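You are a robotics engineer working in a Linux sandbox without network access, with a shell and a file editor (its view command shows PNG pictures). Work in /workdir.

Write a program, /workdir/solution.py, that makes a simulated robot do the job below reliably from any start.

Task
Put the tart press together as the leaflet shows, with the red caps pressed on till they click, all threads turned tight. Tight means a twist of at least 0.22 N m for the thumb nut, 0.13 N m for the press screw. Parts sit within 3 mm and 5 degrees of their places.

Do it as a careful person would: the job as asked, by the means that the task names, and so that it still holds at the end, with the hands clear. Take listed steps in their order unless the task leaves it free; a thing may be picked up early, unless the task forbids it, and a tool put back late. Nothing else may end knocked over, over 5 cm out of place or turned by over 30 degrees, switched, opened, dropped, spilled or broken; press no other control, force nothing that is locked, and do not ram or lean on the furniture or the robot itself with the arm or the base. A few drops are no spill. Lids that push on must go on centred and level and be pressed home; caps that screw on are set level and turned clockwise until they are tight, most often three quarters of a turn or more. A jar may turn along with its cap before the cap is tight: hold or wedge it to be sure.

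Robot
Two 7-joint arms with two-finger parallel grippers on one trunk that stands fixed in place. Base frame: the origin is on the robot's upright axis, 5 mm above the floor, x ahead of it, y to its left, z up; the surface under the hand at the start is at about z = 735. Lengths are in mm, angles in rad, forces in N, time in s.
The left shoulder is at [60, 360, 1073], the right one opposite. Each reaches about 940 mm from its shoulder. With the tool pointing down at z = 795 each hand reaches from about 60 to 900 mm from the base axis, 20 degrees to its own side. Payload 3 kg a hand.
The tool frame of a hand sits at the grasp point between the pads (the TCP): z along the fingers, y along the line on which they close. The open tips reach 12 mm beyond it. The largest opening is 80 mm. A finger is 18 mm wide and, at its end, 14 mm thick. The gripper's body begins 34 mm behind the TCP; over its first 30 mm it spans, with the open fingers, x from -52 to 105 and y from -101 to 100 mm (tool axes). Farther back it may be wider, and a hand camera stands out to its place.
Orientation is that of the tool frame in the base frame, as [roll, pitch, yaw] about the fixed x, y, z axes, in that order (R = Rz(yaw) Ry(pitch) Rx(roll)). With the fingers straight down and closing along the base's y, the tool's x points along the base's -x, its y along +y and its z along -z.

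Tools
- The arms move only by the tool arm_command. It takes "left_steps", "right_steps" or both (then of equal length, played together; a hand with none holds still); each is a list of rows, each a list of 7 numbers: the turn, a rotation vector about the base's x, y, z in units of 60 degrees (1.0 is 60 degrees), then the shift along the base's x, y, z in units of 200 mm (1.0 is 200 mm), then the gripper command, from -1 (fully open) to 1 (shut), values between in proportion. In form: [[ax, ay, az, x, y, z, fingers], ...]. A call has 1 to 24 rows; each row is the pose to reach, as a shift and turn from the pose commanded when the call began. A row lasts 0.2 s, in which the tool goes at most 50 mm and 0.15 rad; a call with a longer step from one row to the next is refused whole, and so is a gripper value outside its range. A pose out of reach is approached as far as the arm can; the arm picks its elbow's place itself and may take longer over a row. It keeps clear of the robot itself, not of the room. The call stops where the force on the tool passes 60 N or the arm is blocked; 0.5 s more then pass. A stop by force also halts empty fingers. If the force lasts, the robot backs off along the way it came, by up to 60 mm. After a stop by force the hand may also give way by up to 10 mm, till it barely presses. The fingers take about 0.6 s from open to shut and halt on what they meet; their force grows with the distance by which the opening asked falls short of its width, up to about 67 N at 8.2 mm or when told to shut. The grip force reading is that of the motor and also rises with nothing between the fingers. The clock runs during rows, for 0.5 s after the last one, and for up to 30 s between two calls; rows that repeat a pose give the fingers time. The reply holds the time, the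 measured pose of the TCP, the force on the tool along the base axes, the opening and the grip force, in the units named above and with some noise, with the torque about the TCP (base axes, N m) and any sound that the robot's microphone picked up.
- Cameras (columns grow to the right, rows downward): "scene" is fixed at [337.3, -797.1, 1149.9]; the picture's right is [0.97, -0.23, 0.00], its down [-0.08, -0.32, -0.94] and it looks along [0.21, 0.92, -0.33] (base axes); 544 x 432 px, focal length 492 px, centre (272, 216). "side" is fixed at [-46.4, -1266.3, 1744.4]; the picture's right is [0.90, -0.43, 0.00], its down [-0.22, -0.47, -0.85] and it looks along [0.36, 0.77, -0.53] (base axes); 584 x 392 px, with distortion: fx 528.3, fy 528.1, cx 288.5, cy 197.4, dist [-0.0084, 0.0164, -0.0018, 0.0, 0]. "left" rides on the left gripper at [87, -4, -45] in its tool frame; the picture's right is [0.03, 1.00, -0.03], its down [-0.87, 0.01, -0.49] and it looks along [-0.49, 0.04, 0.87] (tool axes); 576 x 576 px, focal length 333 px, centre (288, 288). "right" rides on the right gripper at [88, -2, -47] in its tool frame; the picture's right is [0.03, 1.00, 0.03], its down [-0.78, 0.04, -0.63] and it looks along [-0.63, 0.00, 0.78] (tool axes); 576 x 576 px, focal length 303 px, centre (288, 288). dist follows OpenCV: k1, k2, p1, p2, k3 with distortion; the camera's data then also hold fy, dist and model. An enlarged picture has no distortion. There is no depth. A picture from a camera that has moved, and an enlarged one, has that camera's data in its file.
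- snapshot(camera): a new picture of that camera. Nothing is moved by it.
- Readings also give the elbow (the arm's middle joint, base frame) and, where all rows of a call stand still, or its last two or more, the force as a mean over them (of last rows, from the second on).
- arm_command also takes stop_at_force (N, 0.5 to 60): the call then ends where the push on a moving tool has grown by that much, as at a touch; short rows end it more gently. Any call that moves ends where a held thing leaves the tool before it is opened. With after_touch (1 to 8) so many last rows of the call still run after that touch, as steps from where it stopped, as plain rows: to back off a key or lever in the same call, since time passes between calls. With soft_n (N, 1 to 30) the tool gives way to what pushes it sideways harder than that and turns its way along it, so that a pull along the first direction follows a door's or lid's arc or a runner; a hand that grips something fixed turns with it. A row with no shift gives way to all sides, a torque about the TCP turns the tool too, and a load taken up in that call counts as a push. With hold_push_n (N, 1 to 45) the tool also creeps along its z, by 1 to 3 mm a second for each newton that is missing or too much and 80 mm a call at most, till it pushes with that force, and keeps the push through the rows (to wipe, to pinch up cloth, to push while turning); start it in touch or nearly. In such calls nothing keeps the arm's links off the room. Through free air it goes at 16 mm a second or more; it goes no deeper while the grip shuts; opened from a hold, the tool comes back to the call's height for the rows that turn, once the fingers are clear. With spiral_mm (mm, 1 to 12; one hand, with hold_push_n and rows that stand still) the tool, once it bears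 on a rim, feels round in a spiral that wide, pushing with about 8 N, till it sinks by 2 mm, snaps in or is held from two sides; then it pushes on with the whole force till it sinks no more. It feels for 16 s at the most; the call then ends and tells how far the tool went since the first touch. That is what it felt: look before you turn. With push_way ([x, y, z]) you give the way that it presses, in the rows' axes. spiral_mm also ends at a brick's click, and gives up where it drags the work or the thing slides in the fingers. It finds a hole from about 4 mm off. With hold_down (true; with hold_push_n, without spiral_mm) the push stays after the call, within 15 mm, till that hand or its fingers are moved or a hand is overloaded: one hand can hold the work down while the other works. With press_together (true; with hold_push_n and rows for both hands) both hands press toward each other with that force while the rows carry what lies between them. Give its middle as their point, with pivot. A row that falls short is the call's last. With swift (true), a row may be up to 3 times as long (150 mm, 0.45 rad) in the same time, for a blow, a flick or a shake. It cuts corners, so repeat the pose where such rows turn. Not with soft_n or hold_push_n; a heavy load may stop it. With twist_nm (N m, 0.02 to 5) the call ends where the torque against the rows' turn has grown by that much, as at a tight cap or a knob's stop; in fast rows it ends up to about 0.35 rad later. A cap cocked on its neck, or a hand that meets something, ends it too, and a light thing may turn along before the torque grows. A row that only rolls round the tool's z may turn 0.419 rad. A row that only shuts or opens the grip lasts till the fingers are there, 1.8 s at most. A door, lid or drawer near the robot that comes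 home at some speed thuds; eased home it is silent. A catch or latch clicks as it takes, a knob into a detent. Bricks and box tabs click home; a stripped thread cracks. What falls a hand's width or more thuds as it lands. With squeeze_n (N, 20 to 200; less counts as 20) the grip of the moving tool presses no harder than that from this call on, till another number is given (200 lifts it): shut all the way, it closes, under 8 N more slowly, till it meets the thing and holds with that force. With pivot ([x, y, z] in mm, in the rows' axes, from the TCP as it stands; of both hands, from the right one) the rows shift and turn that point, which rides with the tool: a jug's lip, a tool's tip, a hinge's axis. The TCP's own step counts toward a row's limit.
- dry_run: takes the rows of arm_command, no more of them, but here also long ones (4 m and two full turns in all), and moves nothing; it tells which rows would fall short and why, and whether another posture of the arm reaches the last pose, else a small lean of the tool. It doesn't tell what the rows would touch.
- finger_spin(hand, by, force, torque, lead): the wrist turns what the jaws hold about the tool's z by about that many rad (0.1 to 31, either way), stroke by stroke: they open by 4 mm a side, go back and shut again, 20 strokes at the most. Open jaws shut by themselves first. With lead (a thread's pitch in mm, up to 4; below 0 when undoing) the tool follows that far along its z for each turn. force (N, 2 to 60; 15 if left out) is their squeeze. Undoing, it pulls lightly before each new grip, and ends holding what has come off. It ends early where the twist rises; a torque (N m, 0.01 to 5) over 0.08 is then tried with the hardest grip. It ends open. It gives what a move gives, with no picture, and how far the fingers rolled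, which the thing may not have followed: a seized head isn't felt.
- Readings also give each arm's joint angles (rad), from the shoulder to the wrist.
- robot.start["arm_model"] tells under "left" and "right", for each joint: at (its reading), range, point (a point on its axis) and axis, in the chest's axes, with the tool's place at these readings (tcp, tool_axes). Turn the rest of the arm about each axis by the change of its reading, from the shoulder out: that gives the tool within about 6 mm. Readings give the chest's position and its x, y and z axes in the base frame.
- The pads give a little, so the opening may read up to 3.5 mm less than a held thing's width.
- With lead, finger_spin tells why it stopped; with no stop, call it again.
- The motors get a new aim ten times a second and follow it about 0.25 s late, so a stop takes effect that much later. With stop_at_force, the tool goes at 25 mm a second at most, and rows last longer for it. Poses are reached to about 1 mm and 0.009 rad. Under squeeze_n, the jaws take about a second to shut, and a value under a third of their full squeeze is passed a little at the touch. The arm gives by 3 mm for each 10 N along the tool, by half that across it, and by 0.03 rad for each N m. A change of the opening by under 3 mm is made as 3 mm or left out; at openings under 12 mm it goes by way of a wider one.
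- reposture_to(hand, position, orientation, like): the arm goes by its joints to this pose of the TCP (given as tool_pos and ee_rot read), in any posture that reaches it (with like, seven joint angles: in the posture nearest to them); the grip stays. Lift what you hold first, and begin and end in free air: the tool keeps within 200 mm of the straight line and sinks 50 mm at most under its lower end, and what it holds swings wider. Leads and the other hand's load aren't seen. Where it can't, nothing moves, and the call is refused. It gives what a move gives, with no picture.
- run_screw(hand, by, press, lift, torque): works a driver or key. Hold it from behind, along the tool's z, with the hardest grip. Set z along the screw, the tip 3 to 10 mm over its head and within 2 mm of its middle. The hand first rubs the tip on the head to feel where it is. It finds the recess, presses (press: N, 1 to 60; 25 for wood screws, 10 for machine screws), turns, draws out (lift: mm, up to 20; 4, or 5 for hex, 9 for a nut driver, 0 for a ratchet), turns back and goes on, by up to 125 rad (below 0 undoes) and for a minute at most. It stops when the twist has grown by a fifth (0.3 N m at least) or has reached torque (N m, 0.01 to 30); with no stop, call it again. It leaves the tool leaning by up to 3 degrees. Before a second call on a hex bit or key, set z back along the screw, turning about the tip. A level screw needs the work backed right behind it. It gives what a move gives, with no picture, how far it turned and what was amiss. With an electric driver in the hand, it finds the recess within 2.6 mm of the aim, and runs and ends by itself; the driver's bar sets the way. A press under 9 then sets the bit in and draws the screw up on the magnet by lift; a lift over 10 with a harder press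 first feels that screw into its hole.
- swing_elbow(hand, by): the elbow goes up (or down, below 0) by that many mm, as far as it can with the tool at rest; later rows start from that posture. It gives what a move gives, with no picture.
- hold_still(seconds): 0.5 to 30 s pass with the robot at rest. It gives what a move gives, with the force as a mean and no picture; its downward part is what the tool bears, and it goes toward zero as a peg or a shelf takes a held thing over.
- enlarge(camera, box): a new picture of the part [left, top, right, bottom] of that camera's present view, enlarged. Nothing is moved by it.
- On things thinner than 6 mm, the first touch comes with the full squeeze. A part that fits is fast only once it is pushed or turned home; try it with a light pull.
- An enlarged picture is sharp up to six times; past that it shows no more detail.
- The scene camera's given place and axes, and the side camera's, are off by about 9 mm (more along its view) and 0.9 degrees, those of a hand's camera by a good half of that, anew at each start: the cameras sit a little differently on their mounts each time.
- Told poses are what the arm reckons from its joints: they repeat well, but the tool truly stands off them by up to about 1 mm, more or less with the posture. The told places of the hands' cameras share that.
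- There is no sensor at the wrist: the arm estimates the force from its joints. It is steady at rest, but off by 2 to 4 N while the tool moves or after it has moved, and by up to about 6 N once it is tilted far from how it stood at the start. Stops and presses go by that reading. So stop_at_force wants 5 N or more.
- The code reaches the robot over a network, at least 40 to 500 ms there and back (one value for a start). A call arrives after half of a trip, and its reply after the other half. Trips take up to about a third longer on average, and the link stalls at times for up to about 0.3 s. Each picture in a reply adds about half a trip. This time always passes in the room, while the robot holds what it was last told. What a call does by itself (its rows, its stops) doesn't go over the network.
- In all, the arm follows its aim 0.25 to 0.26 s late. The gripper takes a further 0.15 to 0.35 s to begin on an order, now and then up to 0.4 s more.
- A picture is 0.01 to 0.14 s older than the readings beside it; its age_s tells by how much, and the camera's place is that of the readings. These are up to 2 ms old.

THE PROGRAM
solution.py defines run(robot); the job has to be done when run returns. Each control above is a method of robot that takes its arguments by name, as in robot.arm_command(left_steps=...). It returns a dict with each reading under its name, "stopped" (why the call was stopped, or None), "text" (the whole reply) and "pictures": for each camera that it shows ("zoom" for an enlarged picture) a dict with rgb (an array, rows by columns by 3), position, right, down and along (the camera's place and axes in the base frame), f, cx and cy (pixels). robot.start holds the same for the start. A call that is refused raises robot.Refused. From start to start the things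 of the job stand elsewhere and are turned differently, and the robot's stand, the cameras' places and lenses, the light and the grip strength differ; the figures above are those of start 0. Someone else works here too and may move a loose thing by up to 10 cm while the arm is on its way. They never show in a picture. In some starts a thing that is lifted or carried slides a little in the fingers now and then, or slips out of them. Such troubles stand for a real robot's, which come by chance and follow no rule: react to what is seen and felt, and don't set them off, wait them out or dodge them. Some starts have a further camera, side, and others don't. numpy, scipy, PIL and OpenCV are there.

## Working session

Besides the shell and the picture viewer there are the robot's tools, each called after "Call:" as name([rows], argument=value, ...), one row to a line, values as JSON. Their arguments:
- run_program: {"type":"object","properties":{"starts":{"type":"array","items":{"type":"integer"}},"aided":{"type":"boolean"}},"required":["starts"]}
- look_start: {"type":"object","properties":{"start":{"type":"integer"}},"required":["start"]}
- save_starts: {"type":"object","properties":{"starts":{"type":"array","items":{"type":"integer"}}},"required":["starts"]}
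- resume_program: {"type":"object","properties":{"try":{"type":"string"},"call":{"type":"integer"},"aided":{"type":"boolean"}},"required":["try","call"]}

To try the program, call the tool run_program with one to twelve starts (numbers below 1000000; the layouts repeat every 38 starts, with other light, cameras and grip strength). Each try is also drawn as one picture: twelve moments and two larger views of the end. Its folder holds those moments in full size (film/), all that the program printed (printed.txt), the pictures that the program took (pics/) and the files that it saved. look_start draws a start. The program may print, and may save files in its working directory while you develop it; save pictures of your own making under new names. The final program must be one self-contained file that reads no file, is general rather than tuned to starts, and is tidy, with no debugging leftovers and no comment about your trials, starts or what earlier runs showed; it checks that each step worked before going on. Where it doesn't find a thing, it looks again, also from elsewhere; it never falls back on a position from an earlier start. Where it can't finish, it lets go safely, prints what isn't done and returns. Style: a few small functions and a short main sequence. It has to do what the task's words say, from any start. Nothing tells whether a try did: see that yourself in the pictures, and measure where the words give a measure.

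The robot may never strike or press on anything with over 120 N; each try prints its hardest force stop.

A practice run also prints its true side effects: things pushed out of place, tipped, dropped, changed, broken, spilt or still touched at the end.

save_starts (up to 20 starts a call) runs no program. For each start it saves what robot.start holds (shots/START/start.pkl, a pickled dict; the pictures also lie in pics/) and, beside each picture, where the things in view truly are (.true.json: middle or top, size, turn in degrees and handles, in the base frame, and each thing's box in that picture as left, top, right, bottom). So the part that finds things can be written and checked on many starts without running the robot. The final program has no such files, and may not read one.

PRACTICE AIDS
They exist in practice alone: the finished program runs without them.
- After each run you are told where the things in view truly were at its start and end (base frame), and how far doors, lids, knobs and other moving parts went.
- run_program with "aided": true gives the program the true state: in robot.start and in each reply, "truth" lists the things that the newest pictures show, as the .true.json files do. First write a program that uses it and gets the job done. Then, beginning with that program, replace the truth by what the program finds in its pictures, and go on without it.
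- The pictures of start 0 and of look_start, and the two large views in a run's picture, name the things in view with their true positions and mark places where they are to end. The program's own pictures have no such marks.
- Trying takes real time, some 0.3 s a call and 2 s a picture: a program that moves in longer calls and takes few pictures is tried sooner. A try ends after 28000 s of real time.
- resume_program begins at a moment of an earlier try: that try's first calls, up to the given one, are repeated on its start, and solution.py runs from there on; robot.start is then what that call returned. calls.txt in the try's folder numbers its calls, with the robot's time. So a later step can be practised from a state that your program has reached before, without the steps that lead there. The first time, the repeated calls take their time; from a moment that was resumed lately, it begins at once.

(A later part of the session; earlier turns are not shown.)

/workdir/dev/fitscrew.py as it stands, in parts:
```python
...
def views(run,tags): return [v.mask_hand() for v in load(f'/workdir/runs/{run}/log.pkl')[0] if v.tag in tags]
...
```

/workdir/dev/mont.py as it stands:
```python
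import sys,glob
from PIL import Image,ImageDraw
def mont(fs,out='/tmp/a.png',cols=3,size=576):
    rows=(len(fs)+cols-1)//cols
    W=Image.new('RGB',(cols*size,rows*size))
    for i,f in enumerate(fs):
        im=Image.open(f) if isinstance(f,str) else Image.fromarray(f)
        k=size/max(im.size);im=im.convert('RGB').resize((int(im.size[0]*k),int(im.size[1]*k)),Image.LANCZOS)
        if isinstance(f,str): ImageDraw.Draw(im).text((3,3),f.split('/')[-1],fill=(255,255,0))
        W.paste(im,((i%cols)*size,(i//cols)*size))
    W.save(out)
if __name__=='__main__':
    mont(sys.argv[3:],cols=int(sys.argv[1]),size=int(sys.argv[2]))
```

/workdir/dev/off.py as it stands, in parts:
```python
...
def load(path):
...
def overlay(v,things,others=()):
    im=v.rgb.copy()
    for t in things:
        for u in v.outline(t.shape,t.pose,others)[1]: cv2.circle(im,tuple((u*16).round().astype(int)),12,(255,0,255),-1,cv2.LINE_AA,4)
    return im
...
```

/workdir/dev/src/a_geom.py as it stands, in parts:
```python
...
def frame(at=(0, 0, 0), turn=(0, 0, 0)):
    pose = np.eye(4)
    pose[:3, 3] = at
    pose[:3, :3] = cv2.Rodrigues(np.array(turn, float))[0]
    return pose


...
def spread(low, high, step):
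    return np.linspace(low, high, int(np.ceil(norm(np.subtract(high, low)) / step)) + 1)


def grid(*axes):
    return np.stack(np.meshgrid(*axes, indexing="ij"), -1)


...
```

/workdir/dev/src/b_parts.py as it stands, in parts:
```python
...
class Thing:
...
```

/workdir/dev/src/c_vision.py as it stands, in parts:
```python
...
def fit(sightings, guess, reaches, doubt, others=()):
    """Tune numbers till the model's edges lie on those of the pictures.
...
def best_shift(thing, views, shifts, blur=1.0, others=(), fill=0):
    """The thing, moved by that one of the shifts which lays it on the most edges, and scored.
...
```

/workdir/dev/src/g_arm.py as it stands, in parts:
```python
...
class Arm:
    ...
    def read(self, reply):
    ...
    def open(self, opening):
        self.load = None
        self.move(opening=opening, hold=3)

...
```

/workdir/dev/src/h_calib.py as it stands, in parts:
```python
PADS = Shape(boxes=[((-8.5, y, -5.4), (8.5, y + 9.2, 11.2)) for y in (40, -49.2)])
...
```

Call:
run_program(starts=[4,7,8,9,23], aided=true)

```text
start 4: the program ran to its end; ended at 2191 s after 850 calls; force stops 0; side effects: none; picture: runs/035_start4/film.png
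truly, at the start (base frame, mm): press die middle [407.0, 218.0, 754.0], turned -71.0 degrees; fluted tart tin middle [529.0, -118.0, 754.0], turned -156.0 degrees; press plunger middle [561.0, 553.0, 774.0], turned 57.0 degrees; stop sleeve middle [468.0, 27.0, 767.0], turned 13.0 degrees; guide bush middle [786.0, -218.0, 755.0], turned 100.0 degrees; press die middle [586.0, 471.0, 754.0], turned 66.0 degrees; fluted tart tin middle [355.0, 333.0, 754.0], turned -43.0 degrees; press plunger middle [778.0, 472.0, 774.0], turned -68.0 degrees; stop sleeve middle [510.0, 123.0, 767.0], turned -64.0 degrees; guide bush middle [795.0, -74.0, 755.0], turned 152.0 degrees; ram bar middle [754.0, 193.0, 751.0], turned 98.0 degrees; thrust pad middle [484.0, 198.0, 754.0], turned -178.0 degrees; press bridge middle [675.0, 216.0, 753.0], turned 109.0 degrees; plunger cap middle [593.0, 391.0, 754.0], turned 155.0 degrees; thumb nut middle [657.0, 73.0, 753.0], turned -40.0 degrees; plunger cap middle [645.0, 167.0, 754.0], turned 4.0 degrees
truly, at the end (base frame, mm): press die middle [577.0, 146.0, 774.0], turned -8.0 degrees; fluted tart tin middle [577.0, 146.0, 779.0], turned -103.0 degrees; press plunger middle [572.0, 239.0, 802.0], turned 0.0 degrees; stop sleeve middle [580.0, 90.0, 786.0], turned 11.0 degrees; guide bush middle [580.0, 90.0, 819.0], turned 123.0 degrees; press die middle [572.0, 240.0, 774.0], turned 24.0 degrees; fluted tart tin middle [572.0, 239.0, 779.0], turned -55.0 degrees; press plunger middle [577.0, 146.0, 802.0], turned -6.0 degrees; stop sleeve middle [569.0, 294.0, 786.0], turned -81.0 degrees; guide bush middle [569.0, 295.0, 819.0], turned -40.0 degrees; ram bar middle [575.0, 193.0, 814.0], turned -87.0 degrees; thrust pad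 middle [574.0, 192.0, 821.0], turned 136.0 degrees; press bridge middle [575.0, 193.0, 870.0], turned 93.0 degrees; plunger cap middle [572.0, 239.0, 829.0], turned -177.0 degrees; thumb nut middle [569.0, 295.0, 882.0], turned 40.0 degrees; plunger cap middle [577.0, 146.0, 829.0], turned -108.0 degrees
The tart press is put together.

start 7: the program ran to its end; ended at 2738 s after 1170 calls; force stops 0; side effects: none; picture: runs/035_start7/film.png
truly, at the start (base frame, mm): press die middle [503.0, -248.0, 744.0], turned 147.0 degrees; fluted tart tin middle [677.0, -268.0, 744.0], turned -27.0 degrees; press plunger middle [645.0, 287.0, 763.0], turned -3.0 degrees; stop sleeve middle [415.0, -116.0, 756.0], turned -9.0 degrees; guide bush middle [556.0, -288.0, 745.0], turned 81.0 degrees; press die middle [787.0, 176.0, 744.0], turned -82.0 degrees; fluted tart tin middle [494.0, -54.0, 744.0], turned 4.0 degrees; press plunger middle [563.0, 245.0, 763.0], turned 24.0 degrees; stop sleeve middle [825.0, -241.0, 756.0], turned 155.0 degrees; guide bush middle [698.0, 404.0, 745.0], turned 141.0 degrees; ram bar middle [762.0, -27.0, 741.0], turned 100.0 degrees; thrust pad middle [459.0, -18.0, 744.0], turned 154.0 degrees; press bridge middle [684.0, 104.0, 743.0], turned 99.0 degrees; plunger cap middle [713.0, -191.0, 744.0], turned -159.0 degrees; thumb nut middle [425.0, 187.0, 743.0], turned 137.0 degrees; plunger cap middle [653.0, -197.0, 744.0], turned 2.0 degrees
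truly, at the end (base frame, mm): press die middle [602.0, 39.0, 763.0], turned 88.0 degrees; fluted tart tin middle [602.0, 39.0, 768.0], turned -93.0 degrees; press plunger middle [602.0, 40.0, 791.0], turned -63.0 degrees; stop sleeve middle [602.0, 93.0, 775.0], turned 1.0 degrees; guide bush middle [602.0, 93.0, 808.0], turned 87.0 degrees; press die middle [603.0, -53.0, 763.0], turned -22.0 degrees; fluted tart tin middle [603.0, -52.0, 768.0], turned 69.0 degrees; press plunger middle [603.0, -52.0, 791.0], turned 84.0 degrees; stop sleeve middle [603.0, -107.0, 775.0], turned 153.0 degrees; guide bush middle [604.0, -107.0, 808.0], turned 137.0 degrees; ram bar middle [602.0, -6.0, 802.0], turned 91.0 degrees; thrust pad middle [602.0, -6.0, 809.0], turned -2.0 degrees; press bridge middle [602.0, -7.0, 857.0], turned 90.0 degrees; plunger cap middle [603.0, -52.0, 817.0], turned -103.0 degrees; thumb nut middle [601.0, 93.0, 868.0], turned 26.0 degrees; plunger cap middle [602.0, 40.0, 817.0], turned -162.0 degrees
Looking again: the tin slipped out of the fingers.
Looking again: the pad slipped out of the fingers.
Looking again: the pad is not between the fingers.
Looking again: the nut slipped out of the fingers.
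The tart press is put together.

start 8: the program ran to its end; ended at 2158 s after 964 calls; force stops 0; side effects: none; picture: runs/035_start8/film.png
truly, at the start (base frame, mm): press die middle [446.0, -85.0, 748.0], turned 53.0 degrees; fluted tart tin middle [551.0, -311.0, 747.0], turned -158.0 degrees; press plunger middle [677.0, -300.0, 767.0], turned 145.0 degrees; stop sleeve middle [410.0, 101.0, 760.0], turned 113.0 degrees; guide bush middle [352.0, -41.0, 749.0], turned 138.0 degrees; press die middle [444.0, -255.0, 748.0], turned 111.0 degrees; fluted tart tin middle [525.0, 262.0, 747.0], turned -110.0 degrees; press plunger middle [772.0, -314.0, 767.0], turned 127.0 degrees; stop sleeve middle [842.0, 222.0, 760.0], turned 40.0 degrees; guide bush middle [403.0, -439.0, 749.0], turned -64.0 degrees; ram bar middle [750.0, -84.0, 745.0], turned -99.0 degrees; thrust pad middle [752.0, 206.0, 748.0], turned 102.0 degrees; press bridge middle [681.0, -41.0, 747.0], turned 88.0 degrees; plunger cap middle [685.0, 189.0, 747.0], turned 168.0 degrees; thumb nut middle [566.0, -230.0, 747.0], turned 1.0 degrees; plunger cap middle [721.0, -410.0, 747.0], turned -150.0 degrees
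truly, at the end (base frame, mm): press die middle [570.0, -94.0, 767.0], turned 99.0 degrees; fluted tart tin middle [570.0, -93.0, 772.0], turned -103.0 degrees; press plunger middle [677.0, -300.0, 767.0], turned 145.0 degrees; stop sleeve middle [410.0, 101.0, 760.0], turned 113.0 degrees; guide bush middle [352.0, -41.0, 749.0], turned 138.0 degrees; press die middle [580.0, -2.0, 767.0], turned 11.0 degrees; fluted tart tin middle [581.0, -2.0, 772.0], turned -174.0 degrees; press plunger middle [772.0, -314.0, 767.0], turned 127.0 degrees; stop sleeve middle [842.0, 222.0, 760.0], turned 40.0 degrees; guide bush middle [403.0, -439.0, 749.0], turned -64.0 degrees; ram bar middle [750.0, -84.0, 745.0], turned -99.0 degrees; thrust pad middle [752.0, 206.0, 748.0], turned 102.0 degrees; press bridge middle [581.0, 280.0, 747.0], turned -135.0 degrees; plunger cap middle [685.0, 189.0, 747.0], turned 168.0 degrees; thumb nut middle [566.0, -230.0, 747.0], turned 1.0 degrees; plunger cap middle [721.0, -410.0, 747.0], turned -150.0 degrees
Looking again: the die is not between the fingers.
Looking again: something is in the way of the nut.
Looking again: something is in the way of the nut.
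Looking again: something is in the way of the nut.
Looking again: something is in the way of the nut.
Looking again: something is in the way of the nut.
Looking again: the tin is out of the hands' reach.
Looking again: the tin is out of the hands' reach.
Stopped: the tin is out of the hands' reach. Not done: tin, plunger, sleeve, ram bar, bush, cap, pad, bridge, nut, screw.

start 9: the program ran to its end; ended at 2124 s after 829 calls; force stops 0; side effects: none; picture: runs/035_start9/film.png
truly, at the start (base frame, mm): press die middle [873.0, -316.0, 748.0], turned -7.0 degrees; fluted tart tin middle [504.0, -30.0, 748.0], turned -46.0 degrees; press plunger middle [651.0, 179.0, 767.0], turned -39.0 degrees; stop sleeve middle [765.0, -254.0, 760.0], turned 73.0 degrees; guide bush middle [454.0, 199.0, 749.0], turned -155.0 degrees; press die middle [521.0, 55.0, 748.0], turned 50.0 degrees; fluted tart tin middle [799.0, 240.0, 748.0], turned -180.0 degrees; press plunger middle [708.0, 285.0, 767.0], turned 61.0 degrees; stop sleeve middle [792.0, -299.0, 760.0], turned 114.0 degrees; guide bush middle [668.0, -430.0, 749.0], turned -106.0 degrees; ram bar middle [807.0, -18.0, 745.0], turned 104.0 degrees; thrust pad middle [535.0, -430.0, 748.0], turned -65.0 degrees; press bridge middle [708.0, -26.0, 747.0], turned -100.0 degrees; plunger cap middle [456.0, -136.0, 748.0], turned 45.0 degrees; thumb nut middle [721.0, -248.0, 747.0], turned 143.0 degrees; plunger cap middle [657.0, -276.0, 748.0], turned -91.0 degrees
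truly, at the end (base frame, mm): press die middle [614.0, -64.0, 767.0], turned -64.0 degrees; fluted tart tin middle [611.0, 27.0, 772.0], turned -105.0 degrees; press plunger middle [611.0, 27.0, 794.0], turned -107.0 degrees; stop sleeve middle [616.0, -117.0, 779.0], turned 92.0 degrees; guide bush middle [616.0, -117.0, 811.0], turned -153.0 degrees; press die middle [611.0, 27.0, 767.0], turned -8.0 degrees; fluted tart tin middle [614.0, -63.0, 772.0], turned 128.0 degrees; press plunger middle [614.0, -63.0, 794.0], turned 9.0 degrees; stop sleeve middle [610.0, 80.0, 779.0], turned 117.0 degrees; guide bush middle [610.0, 81.0, 811.0], turned -106.0 degrees; ram bar middle [613.0, -18.0, 806.0], turned 92.0 degrees; thrust pad middle [613.0, -18.0, 812.0], turned -113.0 degrees; press bridge middle [614.0, -19.0, 860.0], turned 92.0 degrees; plunger cap middle [614.0, -63.0, 820.0], turned 102.0 degrees; thumb nut middle [616.0, -117.0, 871.0], turned 144.0 degrees; plunger cap middle [611.0, 27.0, 820.0], turned -120.0 degrees
Looking again: the die is not where it was.
The tart press is put together.

start 23: the program ran to its end; ended at 2515 s after 1236 calls; force stops 0; side effects: none; picture: runs/035_start23/film.png
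truly, at the start (base frame, mm): press die middle [798.0, 289.0, 754.0], turned 74.0 degrees; fluted tart tin middle [707.0, -288.0, 754.0], turned 38.0 degrees; press plunger middle [561.0, 290.0, 774.0], turned 152.0 degrees; stop sleeve middle [783.0, -56.0, 767.0], turned -168.0 degrees; guide bush middle [531.0, -240.0, 755.0], turned 10.0 degrees; press die middle [382.0, 12.0, 754.0], turned -177.0 degrees; fluted tart tin middle [612.0, -248.0, 754.0], turned -32.0 degrees; press plunger middle [699.0, 211.0, 774.0], turned -123.0 degrees; stop sleeve middle [675.0, -224.0, 767.0], turned 86.0 degrees; guide bush middle [642.0, 403.0, 755.0], turned -115.0 degrees; ram bar middle [655.0, -15.0, 751.0], turned 104.0 degrees; thrust pad middle [344.0, -176.0, 754.0], turned -72.0 degrees; press bridge middle [723.0, -2.0, 753.0], turned -83.0 degrees; plunger cap middle [415.0, -87.0, 754.0], turned 0.0 degrees; thumb nut middle [466.0, -204.0, 753.0], turned 136.0 degrees; plunger cap middle [387.0, -133.0, 754.0], turned 124.0 degrees
truly, at the end (base frame, mm): press die middle [561.0, 29.0, 774.0], turned 42.0 degrees; fluted tart tin middle [562.0, 30.0, 779.0], turned -82.0 degrees; press plunger middle [562.0, 29.0, 802.0], turned 92.0 degrees; stop sleeve middle [561.0, 84.0, 786.0], turned -168.0 degrees; guide bush middle [562.0, -119.0, 819.0], turned -10.0 degrees; press die middle [561.0, -64.0, 774.0], turned -121.0 degrees; fluted tart tin middle [561.0, -64.0, 779.0], turned 43.0 degrees; press plunger middle [562.0, -64.0, 802.0], turned -64.0 degrees; stop sleeve middle [561.0, -118.0, 786.0], turned 85.0 degrees; guide bush middle [561.0, 84.0, 819.0], turned 16.0 degrees; ram bar middle [562.0, -17.0, 814.0], turned -90.0 degrees; thrust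 pad middle [344.0, -176.0, 754.0], turned -72.0 degrees; press bridge middle [648.0, 260.0, 753.0], turned 1.0 degrees; plunger cap middle [415.0, -87.0, 754.0], turned 0.0 degrees; thumb nut middle [466.0, -204.0, 753.0], turned 136.0 degrees; plunger cap middle [387.0, -133.0, 754.0], turned 124.0 degrees
Looking again: the plunger slipped out of the fingers.
Looking again: the bush is not home.
Looking again: the bush slipped out of the fingers.
Looking again: the bush is not where it was.
Looking again: the bridge slipped out of the fingers.
Looking again: the bush is not where it was.
Looking again: the bush slipped out of the fingers.
Looking again: the bush is not home.
Stopped: the bush is not home. Not done: bush, cap, pad, bridge, nut, screw.
```

```bash
cd /workdir; grep -vE "travel|  base|  gripped" runs/035_start8/notes.txt | cut -c1-170 | head -70
```

```text
23 cal left [-0.96 -4.30 10.26] [-3.30 1.61 9.76] [574.54 -48.42 751.72] [1467.31 953.63]
32 cal left [-1.10 -3.66 10.62] [-1.30 1.91 9.26] [574.82 -48.13 751.73] [1468.47 953.50]
54 cal right [-2.58 1.74 3.71] [5.54 -2.85 4.10] [575.18 -48.31 757.49] [1469.92 954.62]
63 cal right [-3.08 2.51 4.25] [4.85 -2.98 3.32] [575.58 -48.51 760.59] [1468.89 944.27]
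64 loose 18 ((blo 635 -447 0.64) (scr 624 -150 1.56) (tin 522 261 0.87) (plu 773 -314 0.92) (sle 839 221 0.97) (plu 677 -300 0.97) (bus 403 -440 1.01) (bus 350 -40 1.03) 
64 == keep die sim 124.40 real 157.71
64 mount die right 3.11 [445.47 -84.59 737.18] [-1.00 -0.00 0.00] [570.55 -93.63 776.70] [-0.59 -0.81 -0.00]
68   loose die [3.85 -1.02 0.26] 0.70
71   held die [0.24 0.10 -1.26] [0.01 -14.36 0.00] 0.83 0.83 
77   held die [0.61 0.05 -0.60] [0.10 8.50 0.00] 0.81 0.81 
80   down die [0.00 0.00] [1.19 0.97 0.12] [0.60 2.40 0.60]
83   seated die [-0.16 -0.11 0.37] [-1.83 -1.01] 0.84
83 == keep die sim 185.20 real 199.64
83 move die right 7.63 [444.82 -256.66 737.18] [-0.99 -0.00 0.16] [460.77 -80.77 757.64] [-0.70 0.70 0.16]
87   loose die [1.08 1.05 0.31] 0.78
90   held die [-0.03 0.02 0.06] [-0.01 4.82 -0.00] 0.00 0.09 
90   TROUBLE the die is not between the fingers
107 inspected die 1.26 [460.13 -243.04 29.67] 100.15 0.07
174 inspected die 2.40 [507.03 -223.44 16.93] 0.31 0.79
174 loose 17 ((blo 634 -446 0.65) (die 506 -223 0.79) (scr 624 -150 1.56) (tin 522 261 0.87) (plu 773 -314 0.92) (sle 839 221 0.97) (plu 677 -300 0.97) (bus 403 -440 1.01
174 == keep die sim 362.60 real 348.64
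174 mount die right 2.87 [506.96 -223.41 741.17] [-0.82 -0.57 0.00] [580.07 -2.98 779.39] [-0.41 0.91 -0.00]
178   loose die [0.22 0.08 -0.15] 0.75
181   held die [-0.29 0.10 1.03] [0.22 8.67 -0.00] 0.79 0.84 
187   held die [-2.49 0.03 4.99] [-0.07 -12.63 0.00] 0.27 0.72 SLID
190   down die [0.00 0.00] [0.93 -0.24 3.17] [1.10 -0.60 1.20]
193   seated die [-0.03 -0.11 0.24] [-1.78 7.62] 0.81
193 == keep tin sim 414.70 real 385.12
193 mount tin right 2.81 [552.30 -311.74 737.18] [-1.00 -0.00 0.00] [571.21 -93.58 789.81] [-0.59 -0.81 0.00]
197   loose tin [0.55 0.85 0.05] 0.70
200   held tin [-0.45 -0.04 -1.23] [0.10 -14.85 0.00] 0.67 0.67 
206   held tin [1.22 0.09 -2.87] [-0.03 -9.34 -0.00] 0.45 0.57 SLID
209   down tin [0.00 0.00] [0.20 0.17 3.51] [0.70 0.90 1.50]
212   down tin [0.00 0.00] [0.40 0.47 3.61] [0.10 0.40 1.60]
217   held tin [-0.05 0.09 -0.11] [-0.15 3.81 -0.00] 0.53 0.51 
220   down tin [0.00 0.00] [0.16 0.51 3.66] [-0.10 -0.60 2.10]
223   down tin [0.00 0.00] [-0.04 -0.19 3.56] [-0.20 0.20 0.80]
226   down tin [1.00 0.00] [2.66 0.71 3.56] [-0.50 0.30 0.40]
229   down tin [0.50 0.87] [1.66 2.21 3.86] [0.50 0.70 1.60]
232   down tin [-0.50 0.87] [-0.24 1.41 3.46] [0.20 0.10 0.80]
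235   seated tin [0.33 0.35 -0.31] [1.76 -7.93] 0.74
235    bare (0.96)
235 == keep tin sim 477.90 real 443.44
235 mount tin left 3.06 [522.40 261.40 737.18] [-1.00 -0.00 0.00] [580.25 -3.04 789.49] [-0.41 0.91 -0.00]
242   loose tin [-1.38 0.75 -0.15] 0.71
245   held tin [-4.44 -0.00 4.43] [-0.26 -4.65 -0.00] 0.37 0.62 SLID
251   held tin [0.02 -0.12 -0.67] [0.29 -1.34 0.00] 0.63 0.62 
254   down tin [0.00 0.00] [0.30 -0.07 -3.61] [-1.40 2.10 0.20]
257   seated tin [-0.01 0.05 -3.44] [-0.13 1.44] 0.49
257    bare (1.14)
269 inspected tin 0.00 [580.26 -1.64 35.45] 0.58 0.71
269    bare (1.29)
269 == keep tin sim 539.20 real 489.38
269 move nut right 6.07 [492.16 20.54 737.18] [-1.00 0.00 0.00] [460.00 -40.00 752.98] [-1.00 0.00 -0.00]
276   loose nut [1.64 -0.05 0.04] 0.76
279   held nut [4.00 -0.00 -3.99] [0.06 2.10 0.00] 0.52 0.79 SLID
285   held nut [-0.27 0.09 -0.24] [0.06 6.22 -0.00] 0.83 0.84 
288   set down [0.47 0.39 4.05]
302 inspected nut 0.00 [462.17 -40.23 12.57] 2.26 0.84
302 == keep tin sim 622.80 real 609.81
302 move screw right 15.72 [624.80 -150.07 742.14] [0.96 -0.21 -0.19] [418.61 -203.36 780.12] [-0.98 -0.06 -0.19]
306   loose screw [-5.50 1.35 -0.03] 0.50
309   held screw [2.97 -0.07 -4.03] [-0.24 -148.27 -0.05] 0.44 0.63 SLID
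315   held screw [-0.26 -0.07 0.14] [-0.05 -1.21 0.12] 0.57 0.64 
318   set down [0.20 1.02 2.70]
336 inspected screw 0.00 [423.54 -200.92 23.82] 74.71 0.56
336 == keep tin sim 716.20 real 727.74
336 move bridge left 14.40 [680.92 -40.51 737.18] [0.04 1.00 0.00] [580.00 280.00 751.08] [-0.71 -0.71 -0.00]
343   loose bridge [-0.36 3.68 -0.57] 0.66
346   held bridge [-3.78 0.46 2.80] [0.06 -9.49 2.38] 0.59 0.84 SLID
```

```bash
cd /workdir && grep -H " cal " runs/03[2-5]_start*/notes.txt | cut -c6-130
```

```text
032_start1/notes.txt:23 cal left [-0.89 2.20 10.08] [-5.15 -2.29 -3.03] [560.66 18.89 767.87] [1623.76 993.18]
032_start1/notes.txt:32 cal left [-1.01 2.18 10.23] [-6.31 -1.12 -3.75] [560.64 18.71 769.39] [1624.65 986.88]
032_start1/notes.txt:54 cal right [3.02 0.64 -3.69] [2.12 17.98 -2.81] [560.88 19.07 767.34] [1624.41 993.16]
032_start1/notes.txt:63 cal right [3.20 0.53 -3.46] [0.31 16.67 -1.81] [561.12 19.22 768.28] [1623.36 992.37]
032_start3/notes.txt:23 cal left [4.04 2.35 1.15] [-1.54 4.60 -7.41] [614.12 41.91 763.16] [1667.71 950.38]
032_start3/notes.txt:32 cal left [4.17 2.30 1.32] [-2.58 3.19 -7.80] [614.14 41.78 764.40] [1668.07 945.65]
032_start3/notes.txt:54 cal right [1.69 3.18 -3.61] [3.38 6.21 4.08] [613.78 41.44 763.32] [1668.06 948.42]
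032_start3/notes.txt:63 cal right [1.86 3.25 -3.51] [3.65 5.37 4.98] [613.95 41.47 763.63] [1666.30 948.43]
032_start4/notes.txt:23 cal left [-0.06 -4.65 -4.74] [1.93 -2.88 -0.03] [575.19 192.09 764.80] [1621.39 973.53]
032_start4/notes.txt:32 cal left [0.17 -4.44 -4.88] [4.82 -4.37 1.08] [574.87 192.31 763.55] [1619.75 977.24]
032_start4/notes.txt:54 cal right [-6.55 2.82 -7.42] [-5.36 0.58 8.84] [575.18 192.26 763.22] [1621.33 973.63]
032_start4/notes.txt:63 cal right [-6.26 2.62 -7.27] [-7.41 -0.86 11.31] [574.61 192.39 764.20] [1618.60 972.68]
032_start5/notes.txt:23 cal left [2.38 2.14 -3.48] [-1.65 -3.83 -1.01] [623.50 12.34 750.72] [1637.30 925.32]
032_start5/notes.txt:32 cal left [2.44 2.04 -3.39] [-2.90 -4.30 -0.43] [623.00 12.03 751.23] [1637.20 922.67]
032_start5/notes.txt:54 cal right [-1.37 -3.16 -2.77] [2.03 4.05 4.65] [623.89 13.97 751.76] [1641.47 922.82]
032_start5/notes.txt:63 cal right [-1.42 -3.11 -2.82] [2.93 4.47 4.63] [623.75 14.17 750.00] [1641.59 927.30]
032_start6/notes.txt:23 cal left [0.05 5.26 -4.58] [-0.11 6.82 0.51] [620.55 -11.91 758.71] [1594.13 939.33]
032_start6/notes.txt:32 cal left [0.08 5.14 -4.51] [-1.46 6.34 -0.49] [620.25 -11.98 759.28] [1595.05 937.03]
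032_start6/notes.txt:54 cal right [-4.64 1.60 1.71] [2.93 1.93 -14.79] [620.63 -11.38 759.72] [1595.44 939.95]
032_start6/notes.txt:63 cal right [-4.44 1.51 1.82] [1.82 0.91 -13.17] [620.22 -11.39 760.31] [1593.71 936.60]
033_start10/notes.txt:23 cal left [1.84 -1.29 1.14] [-1.94 -5.08 3.67] [588.64 38.51 758.02] [1622.24 993.25]
033_start10/notes.txt:32 cal left [1.68 -1.21 1.25] [-2.21 -3.33 3.23] [589.09 38.58 758.94] [1622.86 991.04]
033_start10/notes.txt:54 cal right [2.85 0.42 -5.31] [-7.09 -6.83 0.88] [588.74 39.16 757.41] [1623.78 993.08]
033_start10/notes.txt:63 cal right [2.96 0.29 -5.12] [-9.12 -7.61 1.12] [589.06 38.99 758.90] [1623.85 990.29]
033_start7/notes.txt:23 cal left [2.65 -2.78 0.76] [0.68 -3.43 -1.57] [601.95 -7.18 753.34] [1581.35 949.60]
033_start7/notes.txt:32 cal left [2.71 -2.59 0.86] [2.19 -4.66 -1.79] [601.88 -7.27 752.93] [1580.70 950.56]
033_start7/notes.txt:54 cal right [-0.19 -2.99 -6.36] [-0.88 -8.79 -5.80] [602.29 -6.99 753.25] [1580.62 949.78]
033_start7/notes.txt:63 cal right [0.10 -3.09 -6.13] [-2.39 -10.94 -4.44] [602.42 -6.98 754.88] [1579.30 945.50]
033_start8/notes.txt:23 cal left [-0.83 -1.27 5.54] [-2.51 1.85 10.40] [574.43 -48.44 757.19] [1466.91 953.78]
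033_start8/notes.txt:32 cal left [-0.70 -1.15 5.64] [-2.40 1.49 11.55] [574.87 -48.23 757.14] [1465.98 954.46]
033_start8/notes.txt:54 cal right [-2.89 1.74 4.10] [5.70 -2.20 5.02] [575.28 -48.35 757.57] [1469.17 953.42]
033_start8/notes.txt:63 cal right [-2.68 1.77 4.14] [5.40 -4.76 5.05] [575.45 -48.38 758.27] [1467.15 952.60]
033_start9/notes.txt:23 cal left [3.65 -4.04 3.99] [-5.96 3.52 4.89] [613.39 -18.38 757.21] [1603.00 939.33]
033_start9/notes.txt:32 cal left [3.72 -4.03 4.02] [-5.98 3.28 5.38] [613.43 -18.37 756.77] [1602.83 941.42]
033_start9/notes.txt:54 cal right [-1.43 -2.74 5.96] [-1.64 3.33 -1.08] [613.39 -18.45 757.66] [1604.95 940.30]
033_start9/notes.txt:63 cal right [-1.52 -2.84 6.02] [-2.71 4.58 -0.57] [613.24 -18.22 758.46] [1603.50 937.38]
034_start10/notes.txt:23 cal left [2.09 -0.93 0.95] [-2.17 -5.01 2.68] [589.12 38.49 758.46] [1622.90 992.86]
034_start10/notes.txt:32 cal left [2.03 -0.88 1.05] [-2.22 -4.46 2.04] [588.99 38.56 759.69] [1623.68 989.27]
034_start10/notes.txt:54 cal right [2.50 0.38 -5.50] [-8.15 -6.57 1.45] [589.13 39.02 757.90] [1623.43 992.61]
034_start10/notes.txt:63 cal right [2.71 0.28 -5.33] [-9.66 -7.31 3.18] [589.12 38.83 759.09] [1622.20 990.20]
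034_start7/notes.txt:23 cal left [2.47 -2.61 0.94] [1.39 -3.16 -1.53] [601.82 -7.21 753.27] [1580.52 949.50]
034_start7/notes.txt:32 cal left [2.61 -2.48 0.94] [2.44 -4.78 -1.54] [601.66 -7.18 753.35] [1580.26 949.21]
034_start7/notes.txt:54 cal right [-0.01 -3.37 -6.40] [-1.65 -9.31 -6.05] [602.39 -7.04 752.84] [1580.75 950.10]
034_start7/notes.txt:63 cal right [0.07 -3.39 -6.36] [-2.76 -10.56 -6.56] [602.52 -6.81 753.86] [1581.68 949.45]
034_start8/notes.txt:23 cal left [-0.89 -1.24 5.53] [-2.34 2.24 9.99] [574.50 -48.41 757.21] [1467.81 953.52]
034_start8/notes.txt:32 cal left [-0.76 -1.15 5.63] [-2.22 1.83 11.05] [574.90 -48.15 757.28] [1466.69 954.05]
034_start8/notes.txt:54 cal right [-3.15 1.73 3.92] [5.41 -2.07 4.77] [575.46 -48.35 757.54] [1469.55 954.36]
034_start8/notes.txt:63 cal right [-3.01 1.82 3.96] [5.96 -2.86 5.32] [575.46 -48.51 757.95] [1466.97 954.45]
034_start9/notes.txt:23 cal left [3.78 -3.96 4.12] [-5.60 3.71 4.70] [613.37 -18.14 757.30] [1603.26 939.20]
034_start9/notes.txt:32 cal left [3.90 -3.92 4.18] [-5.80 2.19 4.42] [613.28 -18.54 756.83] [1604.04 940.51]
034_start9/notes.txt:54 cal right [-1.36 -2.43 6.34] [0.11 3.52 -0.42] [613.31 -18.28 757.40] [1603.82 940.34]
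034_start9/notes.txt:63 cal right [-1.42 -2.59 6.51] [-2.50 4.21 -0.75] [613.25 -18.33 759.69] [1603.67 931.35]
035_start23/notes.txt:23 cal left [6.35 -5.01 -0.26] [2.49 -7.20 7.24] [561.82 -17.12 764.31] [1569.26 960.96]
035_start23/notes.txt:32 cal left [6.23 -4.73 0.01] [2.75 -7.42 6.78] [561.53 -17.13 764.92] [1571.19 956.65]
035_start23/notes.txt:54 cal right [3.11 -0.61 -2.31] [2.46 -1.88 2.29] [561.53 -16.91 763.88] [1570.76 962.64]
035_start23/notes.txt:63 cal right [3.32 -0.59 -2.29] [2.20 -2.59 1.80] [561.17 -17.15 763.96] [1571.22 962.30]
035_start4/notes.txt:23 cal left [-0.23 -4.36 -4.19] [3.35 -2.84 -0.13] [575.27 191.90 764.16] [1621.13 973.96]
035_start4/notes.txt:32 cal left [0.01 -4.41 -4.24] [4.53 -3.68 -0.77] [574.80 192.15 764.09] [1622.41 972.48]
035_start4/notes.txt:54 cal right [-5.34 2.79 -7.73] [-5.87 -0.98 7.37] [574.85 192.65 763.12] [1621.29 972.86]
035_start4/notes.txt:63 cal right [-6.52 3.01 -7.30] [-7.64 0.66 8.63] [574.57 192.32 765.60] [1621.39 968.21]
035_start7/notes.txt:23 cal left [2.34 -2.64 0.96] [1.47 -3.02 -1.36] [601.78 -7.26 753.27] [1580.36 949.14]
035_start7/notes.txt:32 cal left [2.12 -2.35 1.48] [1.52 -2.82 -1.76] [601.97 -7.08 754.30] [1580.74 944.54]
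035_start7/notes.txt:54 cal right [-0.23 -3.59 -6.32] [-2.02 -8.74 -5.36] [602.36 -6.87 752.92] [1580.48 950.13]
035_start7/notes.txt:63 cal right [-0.18 -3.50 -6.00] [-3.27 -9.59 -6.18] [602.43 -6.85 753.67] [1581.50 948.96]
035_start8/notes.txt:23 cal left [-0.96 -4.30 10.26] [-3.30 1.61 9.76] [574.54 -48.42 751.72] [1467.31 953.63]
035_start8/notes.txt:32 cal left [-1.10 -3.66 10.62] [-1.30 1.91 9.26] [574.82 -48.13 751.73] [1468.47 953.50]
035_start8/notes.txt:54 cal right [-2.58 1.74 3.71] [5.54 -2.85 4.10] [575.18 -48.31 757.49] [1469.92 954.62]
035_start8/notes.txt:63 cal right [-3.08 2.51 4.25] [4.85 -2.98 3.32] [575.58 -48.51 760.59] [1468.89 944.27]
035_start9/notes.txt:23 cal left [3.51 -3.87 4.09] [-5.74 3.71 5.00] [613.50 -18.47 757.21] [1602.93 939.62]
035_start9/notes.txt:32 cal left [3.67 -4.14 4.08] [-6.08 3.14 4.87] [613.35 -18.46 756.07] [1603.57 943.56]
035_start9/notes.txt:54 cal right [-1.09 -3.16 6.21] [-2.18 3.05 -1.54] [613.52 -18.16 757.04] [1605.73 940.83]
035_start9/notes.txt:63 cal right [-1.72 -3.43 6.36] [-2.88 5.36 -0.03] [613.21 -18.22 757.50] [1603.22 938.41]
```

```bash
cd /workdir && cat dev/off.py && ls dev runs | tr '\n' ' '
```

```text
# offline helpers: load sources and logged pictures
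import glob,pickle,types,sys,time,numpy as np,cv2
sys.path.insert(0,'/workdir/dev')
from mont import mont
np.set_printoptions(precision=2,suppress=True,linewidth=200)
for f in sorted(glob.glob('/workdir/dev/src/[a-y]*.py')): exec(compile(open(f).read(),f,'exec'))
def load(path):
    L=pickle.load(open(path,'rb'));arms={s:types.SimpleNamespace(side=s,mount=np.eye(4),sign=1 if s=='left' else -1) for s in('left','right')};V=[];truth=None
    for l in L:
        if not isinstance(l,dict): truth=l;continue
        a=arms[l['side']];a.pose=np.eye(4);a.pose[:3,:3]=l['R'];a.pose[:3,3]=l['p'];a.opening=l['w']
        if 'mount' in l: a.mount=l['mount']
        
        if l['rgb'].ndim<3: l['rgb']=cv2.imdecode(l['rgb'],1)
        v=View(l,a);v.rgb=l['rgb'];v.tag=l['tag'];V.append(v)
    return V,arms,truth
def overlay(v,things,others=()):
    im=v.rgb.copy()
    for t in things:
        for u in v.outline(t.shape,t.pose,others)[1]: cv2.circle(im,tuple((u*16).round().astype(int)),12,(255,0,255),-1,cv2.LINE_AA,4)
    return im
NAMES={'press die':'die','fluted tart tin':'tin','press plunger':'plunger','stop sleeve':'sleeve','guide bush':'bush','ram bar':'ram bar','thrust pad':'pad','press bridge':'bridge','plunger cap':'cap','thumb nut':'nut'}
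def views_of(run,st):
    import json,re
    start=pickle.load(open(f'/workdir/shots/{st}/start.pkl','rb')); robot=types.SimpleNamespace(start=start)
    arms={s:Arm(robot,s) for s in('left','right')}; off={s:inv(View(start['pictures'][s],a).told)@a.pose for s,a in arms.items()}; cal={}
    for l in open(run+'/notes.txt'):
        if ' cal ' in l: cal[l.split()[2]]=np.array([float(x) for x in re.findall(r'-?\d+\.\d+',l)])/[1,1,1,1e3,1e3,1e3,1,1,1,1e3,1e3]
    V=[]
    for f in sorted(glob.glob(run+'/pics/*.json')):
        n,side=f.split('/')[-1][:-5].split('_')
        if int(n)==0 or side not in arms: continue
        pic=json.load(open(f)); pic['rgb']=cv2.imread(f[:-4]+'png')[...,::-1].copy(); a=arms[side]; a.mount=frame(cal[side][:3],cal[side][3:6])
        v=View(pic,a); v.hand=v.told@off[side]; v.rgb=pic['rgb']; v.tag=int(n); V.append(v.mask_hand())
    return V,(cal['left']+cal['right'])/2
def survey_of(st):
    if st not in (0,1,3,5,6,8,10,11):
        V,n=views_of(glob.glob(f'/workdir/runs/01[67]_start{st}')[0],st)
        return V[:7]+V[10:17],frame(n[6:9],(0,0,n[9])),n[10],None
    M=pickle.load(open('/workdir/dev/cal.pkl','rb'))
    V,arms,truth=load(f'/workdir/runs/008_start{st}/log.pkl')
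    for s in arms: arms[s].mount=frame(M[st,s][:3],M[st,s][3:6])
    n=(M[st,'left']+M[st,'right'])/2
    return [v.mask_hand() for v in V[:7]+V[8:15]],frame(n[6:9],(0,0,n[9])),n[10],truth

def note(*a): print(*a)
def show(*a): pass
class _U(pickle.Unpickler):
    def persistent_load(self, n): return None if n in ('robot','image') else globals()[n]
def restore(path): return _U(open(path, 'rb')).load()
class _P(pickle.Pickler):
    def persistent_id(self, o):
        if isinstance(o, type) and globals().get(o.__name__) is o and o.__module__ == Arm.__module__: return o.__name__
def scene_of(st):
    import os
    path=f'/workdir/dev/scene{st}.pkl'
    if os.path.exists(path): return restore(path)
    views,pose,scale,truth=survey_of(st)
    robot=types.SimpleNamespace(start=pickle.load(open(f'/workdir/shots/{st}/start.pkl','rb')))
    self=Scene.__new__(Scene); self.arms=[Arm(robot,s) for s in('left','right')]
    for a in self.arms: a.robot=None; a.pose=a.aim=a.rest
    self.loose,self.placed,self.scale,self.snags,self.pending=[],[],scale,[],None
    self.shapes = {name: shape.scaled(self.scale) for name, shape in SHAPES.items()}
    self.base = Thing("base", self.shapes["base"], pose); self.table = pose[2,3] - PLATE * self.scale
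    edges = EdgeMap(views, self.table, *WORK_AREA)
    self.wall, self.leaflet = find_wall(views, self.table), find_leaflet(edges, self.scale)
    self.read_table(edges)
    _P(open(path,'wb')).dump(self)
    return self
def topview(sc,extra=(),k=0.5):
    im=np.full((int(800*k),int(1300*k),3),255,'u1')
    def px(p): return np.c_[(680-p[:,1])*k,(1050-p[:,0])*k].astype(int)
    for u in px(clouds(sc.clutter)): cv2.circle(im,tuple(u),1,(255,150,0),-1)
    for t,c in [(sc.leaflet,(200,200,200))]+[(t,(0,150,0)) for t in sc.press]+[(t,(0,0,255)) for t in sc.loose]+[(t,(255,0,0)) for t in extra]:
        for u in px(t.cloud): cv2.circle(im,tuple(u),1,c,-1)
    for t in sc.loose: cv2.putText(im,t.name[:3],tuple(px(t.at[None])[0]+(6,-6)),0,0.35,(0,0,0))
    cv2.line(im,*map(tuple,px(apply(sc.wall,np.array([[-400,0,0],[400,0,0.]])))),(0,0,0))
    return im
def why(sc,arm,pose,width,but=None):
    boxes=hand_boxes(width+SLACK); out=[]; balls=arm.links.balls(arm.links.solve([pose])[0])[0]
    for t in [sc.leaflet,*sc.press,*sc.loose,*sc.clutter]:
        if t is but or not len(t.cloud): continue
        near=apply(inv(pose),t.cloud)[:,None]
        g=np.maximum(boxes[:,0]-near,near-boxes[:,1]); g=(norm(np.maximum(g,0),axis=2)+np.minimum(g.max(2),0)).min(0)
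        if cdist(balls,t.cloud).min()<66: out.append(f'{t.name}/ball{cdist(balls,t.cloud).min(1).argmin()}:{cdist(balls,t.cloud).min()-62:.0f}')
        out+=[f"{t.name}/{'pad f2 f3 pad f2 f3 palm body back cam boom wrist'.split()[k]}:{g[k]:.0f}" for k in np.where(g<4)[0]]
    return f'strain {arm.links.solve([pose,rise(120)@pose])[1]} '+' '.join(out)

def built_to(sc,upto):
    for name in list(KINDS)[:list(KINDS).index(upto)]:
        sc.loose=[p for p in sc.loose if p.name!=name]
        for x in sc.free_seats(name): sc.placed.append(Thing(name,sc.shapes[name],inv(sc.base.pose)@sc.seat(name,x)))
    return sc
def ortho(V,level,low=(280,-620),high=(990,640),k=1.0):
    cells=grid(np.arange(high[0],low[0],-1/k),np.arange(high[1],low[1],-1/k),[level])[:,:,0].astype('f4'); bw=np.zeros(cells.shape[:2]); im=np.zeros(cells.shape,'u1')
    for v in V:
        px=v.project(cells); w=sample(v.open,px)/norm(cells-v.camera[:3,3],axis=2); m=w>bw; bw[m]=w[m]; im[m]=sample(v.rgb,px)[m]
    return im
def mark(im,things,high=(990,640),k=1.0,col=(255,0,255)):
    for t in things:
        u=((np.array(high)-t.cloud[:,:2])*k)[:,::-1].astype('i4'); cv2.polylines(im,[cv2.convexHull(u)],True,col,1)
        cv2.putText(im,f'{t.name[:3]}{np.degrees(np.arccos(t.pose[2,2].clip(-1,1))):.0f} {t.score:.2f}',(int(u[:,0].min()),int(u[:,1].min())-3),0,0.42,(255,255,255),1,cv2.LINE_AA)
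    return im
def second(st,run='034'):
    A=load(f'runs/{run}_start{st}/log.pkl')[0]; k=[int(l.split()[0]) for l in open(f'runs/{run}_start{st}/notes.txt') if '== keep' in l][1]
    return A[:7]+A[10:17],[v.mask_hand() for v in A if v.tag>k][:14],[v.mask_hand() for v in A if v.tag>k][14:]
dev: ba.py base0.npy build.sh cal.pkl d1.py d2.py d3.py d4.py d5.py d6.py dims.py dims2.py drop10.pkl drop7.pkl drop8.pkl drop9.pkl e1.py ed.py exp_drop.py exp_drop2.py fitscrew.py fitscrew2.py fitscrew3.py lib0.py mont.py mount0.npy n.sh off.py oldscenes r.sh resume.txt scene0.pkl scene1.pkl scene10.pkl scene11.pkl scene12.pkl scene13.pkl scene14.pkl scene15.pkl scene16.pkl scene17.pkl scene18.pkl scene19.pkl scene2.pkl scene20.pkl scene21.pkl scene22.pkl scene23.pkl scene24.pkl scene25.pkl scene26.pkl scene27.pkl scene3.pkl scene4.pkl scene5.pkl scene6.pkl scene7.pkl scene8.pkl scene9.pkl src src_029 src_032 src_034 sum.sh t1.py t10.py t11.py t2.py t3.py t3m.py t4.py t5.py t6.py t7.py t8.py t9.py tplan.py  runs: 003_start0 004_start0 005_start0 006_start0 007_start0 008_start0 008_start1 008_start10 008_start11 008_start2 008_start3 008_start4 008_start5 008_start6 008_start7 008_start8 008_start9 009_start0 010_start11 011_start0 012_start0 013_start0 014_start0 015_start0 016_start12 016_start13 016_start14 016_start15 016_start16 016_start17 016_start2 016_start4 016_start7 016_start9 017_start18 017_start19 017_start20 017_start21 017_start22 017_start23 017_start24 017_start25 017_start26 017_start27 018_start0 019_start0 020_start0 021_start0 022_start0 023_start0 024_start0 025_start0 026_start0 027_start1 027_start2 027_start4 027_start5 028_start2 029_start1 029_start2 029_start4 029_start6 030_start2 031_start13 031_start3 032_start1 032_start3 032_start4 032_start5 032_start6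 033_start10 033_start7 033_start8 033_start9 034_start10 034_start7 034_start8 034_start9 035_start23 035_start4 035_start7 035_start8 035_start9 
```

```bash
cd /workdir && export OMP_NUM_THREADS=1 && cat > dev/t12.py <<'E'
exec(open('/workdir/dev/off.py').read())
ims=[]
for run in ('034_start8','035_start8'):
    V,arms,_=load(f'runs/{run}/log.pkl'); views=V[:7]; arm=views[0].arm; arm.mount=np.eye(4); del V
    bare,camera=copy(views[0]),views[0].told[:3,:3]
    bare.image=np.mean([v.image for v in views],0); bare.rgb=np.clip((np.exp(bare.image)-20)*1.6,0,255).astype('u1')
    print([v.opening for v in views])
    for z in range(-8,20,2):
        arm.mount=np.eye(4)
        shifts=grid(spread(-12,12,1.5),spread(-12,12,1.5),[-z]).reshape(-1,3)
        seen=best_shift(Thing("pads",PADS,bare.hand),[bare],shifts@camera.T)
        def pads(n):
            arm.mount=frame(n[:3],n[3:6]); return [(bare,PADS,bare.hand)]*3
        m=fit(pads,[*(bare.hand[:3,3]-seen.at)@camera,0,0,0],(2,1.5,1,0.6),[10]*3+[1e-6]*3); pads(m)
        print(z,(bare.hand[:3,3]-seen.at)@camera,round(seen.score,2),m[:3],round(best_shift(Thing("pads",PADS,bare.hand),[bare],np.zeros((1,3)),0.5).score,2))
    for m in ([-.85,-1.25,5.5],[-1,-4.3,10.3]):
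        arm.mount=frame(m,(-.003,.002,.01)); ims.append(overlay(bare,[Thing('',PADS,bare.hand)])[380:576])
cv2.imwrite('/tmp/a.png',cv2.resize(np.vstack(ims[2:]),None,fx=2,fy=2)[...,::-1])
E
python3 dev/t12.py
```

```text
[79.9, 79.9, 79.9, 79.9, 79.9, 79.9, 79.9]
-8 [  9. -12.  -8.] 0.3 [  9.03 -12.02  -7.72] 0.26
-6 [  7.5 -10.5  -6. ] 0.33 [  8.38 -10.4   -6.4 ] 0.21
-4 [-6.  -7.5 -4. ] 0.31 [-5.53 -6.4  -2.91] 0.24
-2 [-6. -6. -2.] 0.34 [-5.2  -6.14 -2.46] 0.27
0 [ 3. -6. -0.] 0.34 [ 2.7  -5.77  0.13] 0.25
2 [ 1.5 -4.5  2. ] 0.38 [-0.47 -2.47  4.35] 0.46
4 [-0. -3.  4.] 0.56 [-0.58 -2.15  4.59] 0.45
6 [-1.5 -0.   6. ] 0.52 [-1.21 -0.64  5.57] 0.55
8 [-3.  0.  8.] 0.31 [-1.46 -1.17  5.95] 0.48
10 [-4.5  1.5 10. ] 0.34 [-3.85  1.58  9.68] 0.33
12 [-4.5  1.5 12. ] 0.28 [-4.02  0.69 11.29] 0.26
14 [ 3.  6. 14.] 0.29 [ 2.43  4.72 13.23] 0.3
16 [ 4.5  7.5 16. ] 0.19 [ 4.59  6.81 15.12] 0.18
18 [ 0.   4.5 18. ] 0.16 [ 0.29  5.08 18.18] 0.24
[79.9, 79.9, 79.9, 79.9, 79.9, 79.9, 79.9]
-8 [  9. -12.  -8.] 0.28 [  9.34 -11.77  -7.5 ] 0.25
-6 [  7.5 -10.5  -6. ] 0.31 [ 7.79 -9.2  -5.01] 0.21
-4 [-6.  -7.5 -4. ] 0.28 [-5.74 -6.72 -3.4 ] 0.22
-2 [-4.5 -6.  -2. ] 0.35 [-4.62 -5.32 -1.47] 0.26
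0 [ 3. -6.  0.] 0.33 [ 3.01 -5.59  0.32] 0.25
2 [ 1.5 -4.5  2. ] 0.37 [-0.26 -2.16  4.7 ] 0.47
4 [-0. -3.  4.] 0.55 [-0.88 -0.5   5.81] 0.57
6 [-1.5  0.   6. ] 0.51 [-0.9  -0.5   5.83] 0.57
8 [-1.5 -0.   8. ] 0.32 [-0.9  -0.5   5.84] 0.56
10 [ 1.5  3.  10. ] 0.26 [0.85 2.25 9.38] 0.29
12 [-4.5  3.  12. ] 0.29 [-3.58  1.77  9.84] 0.32
14 [ 3.  6. 14.] 0.29 [ 2.71  4.91 13.46] 0.3
16 [ 4.5  7.5 16. ] 0.2 [ 4.8   7.1  15.36] 0.16
18 [ 6.  9. 18.] 0.17 [ 6.31  9.32 18.18] 0.14
```

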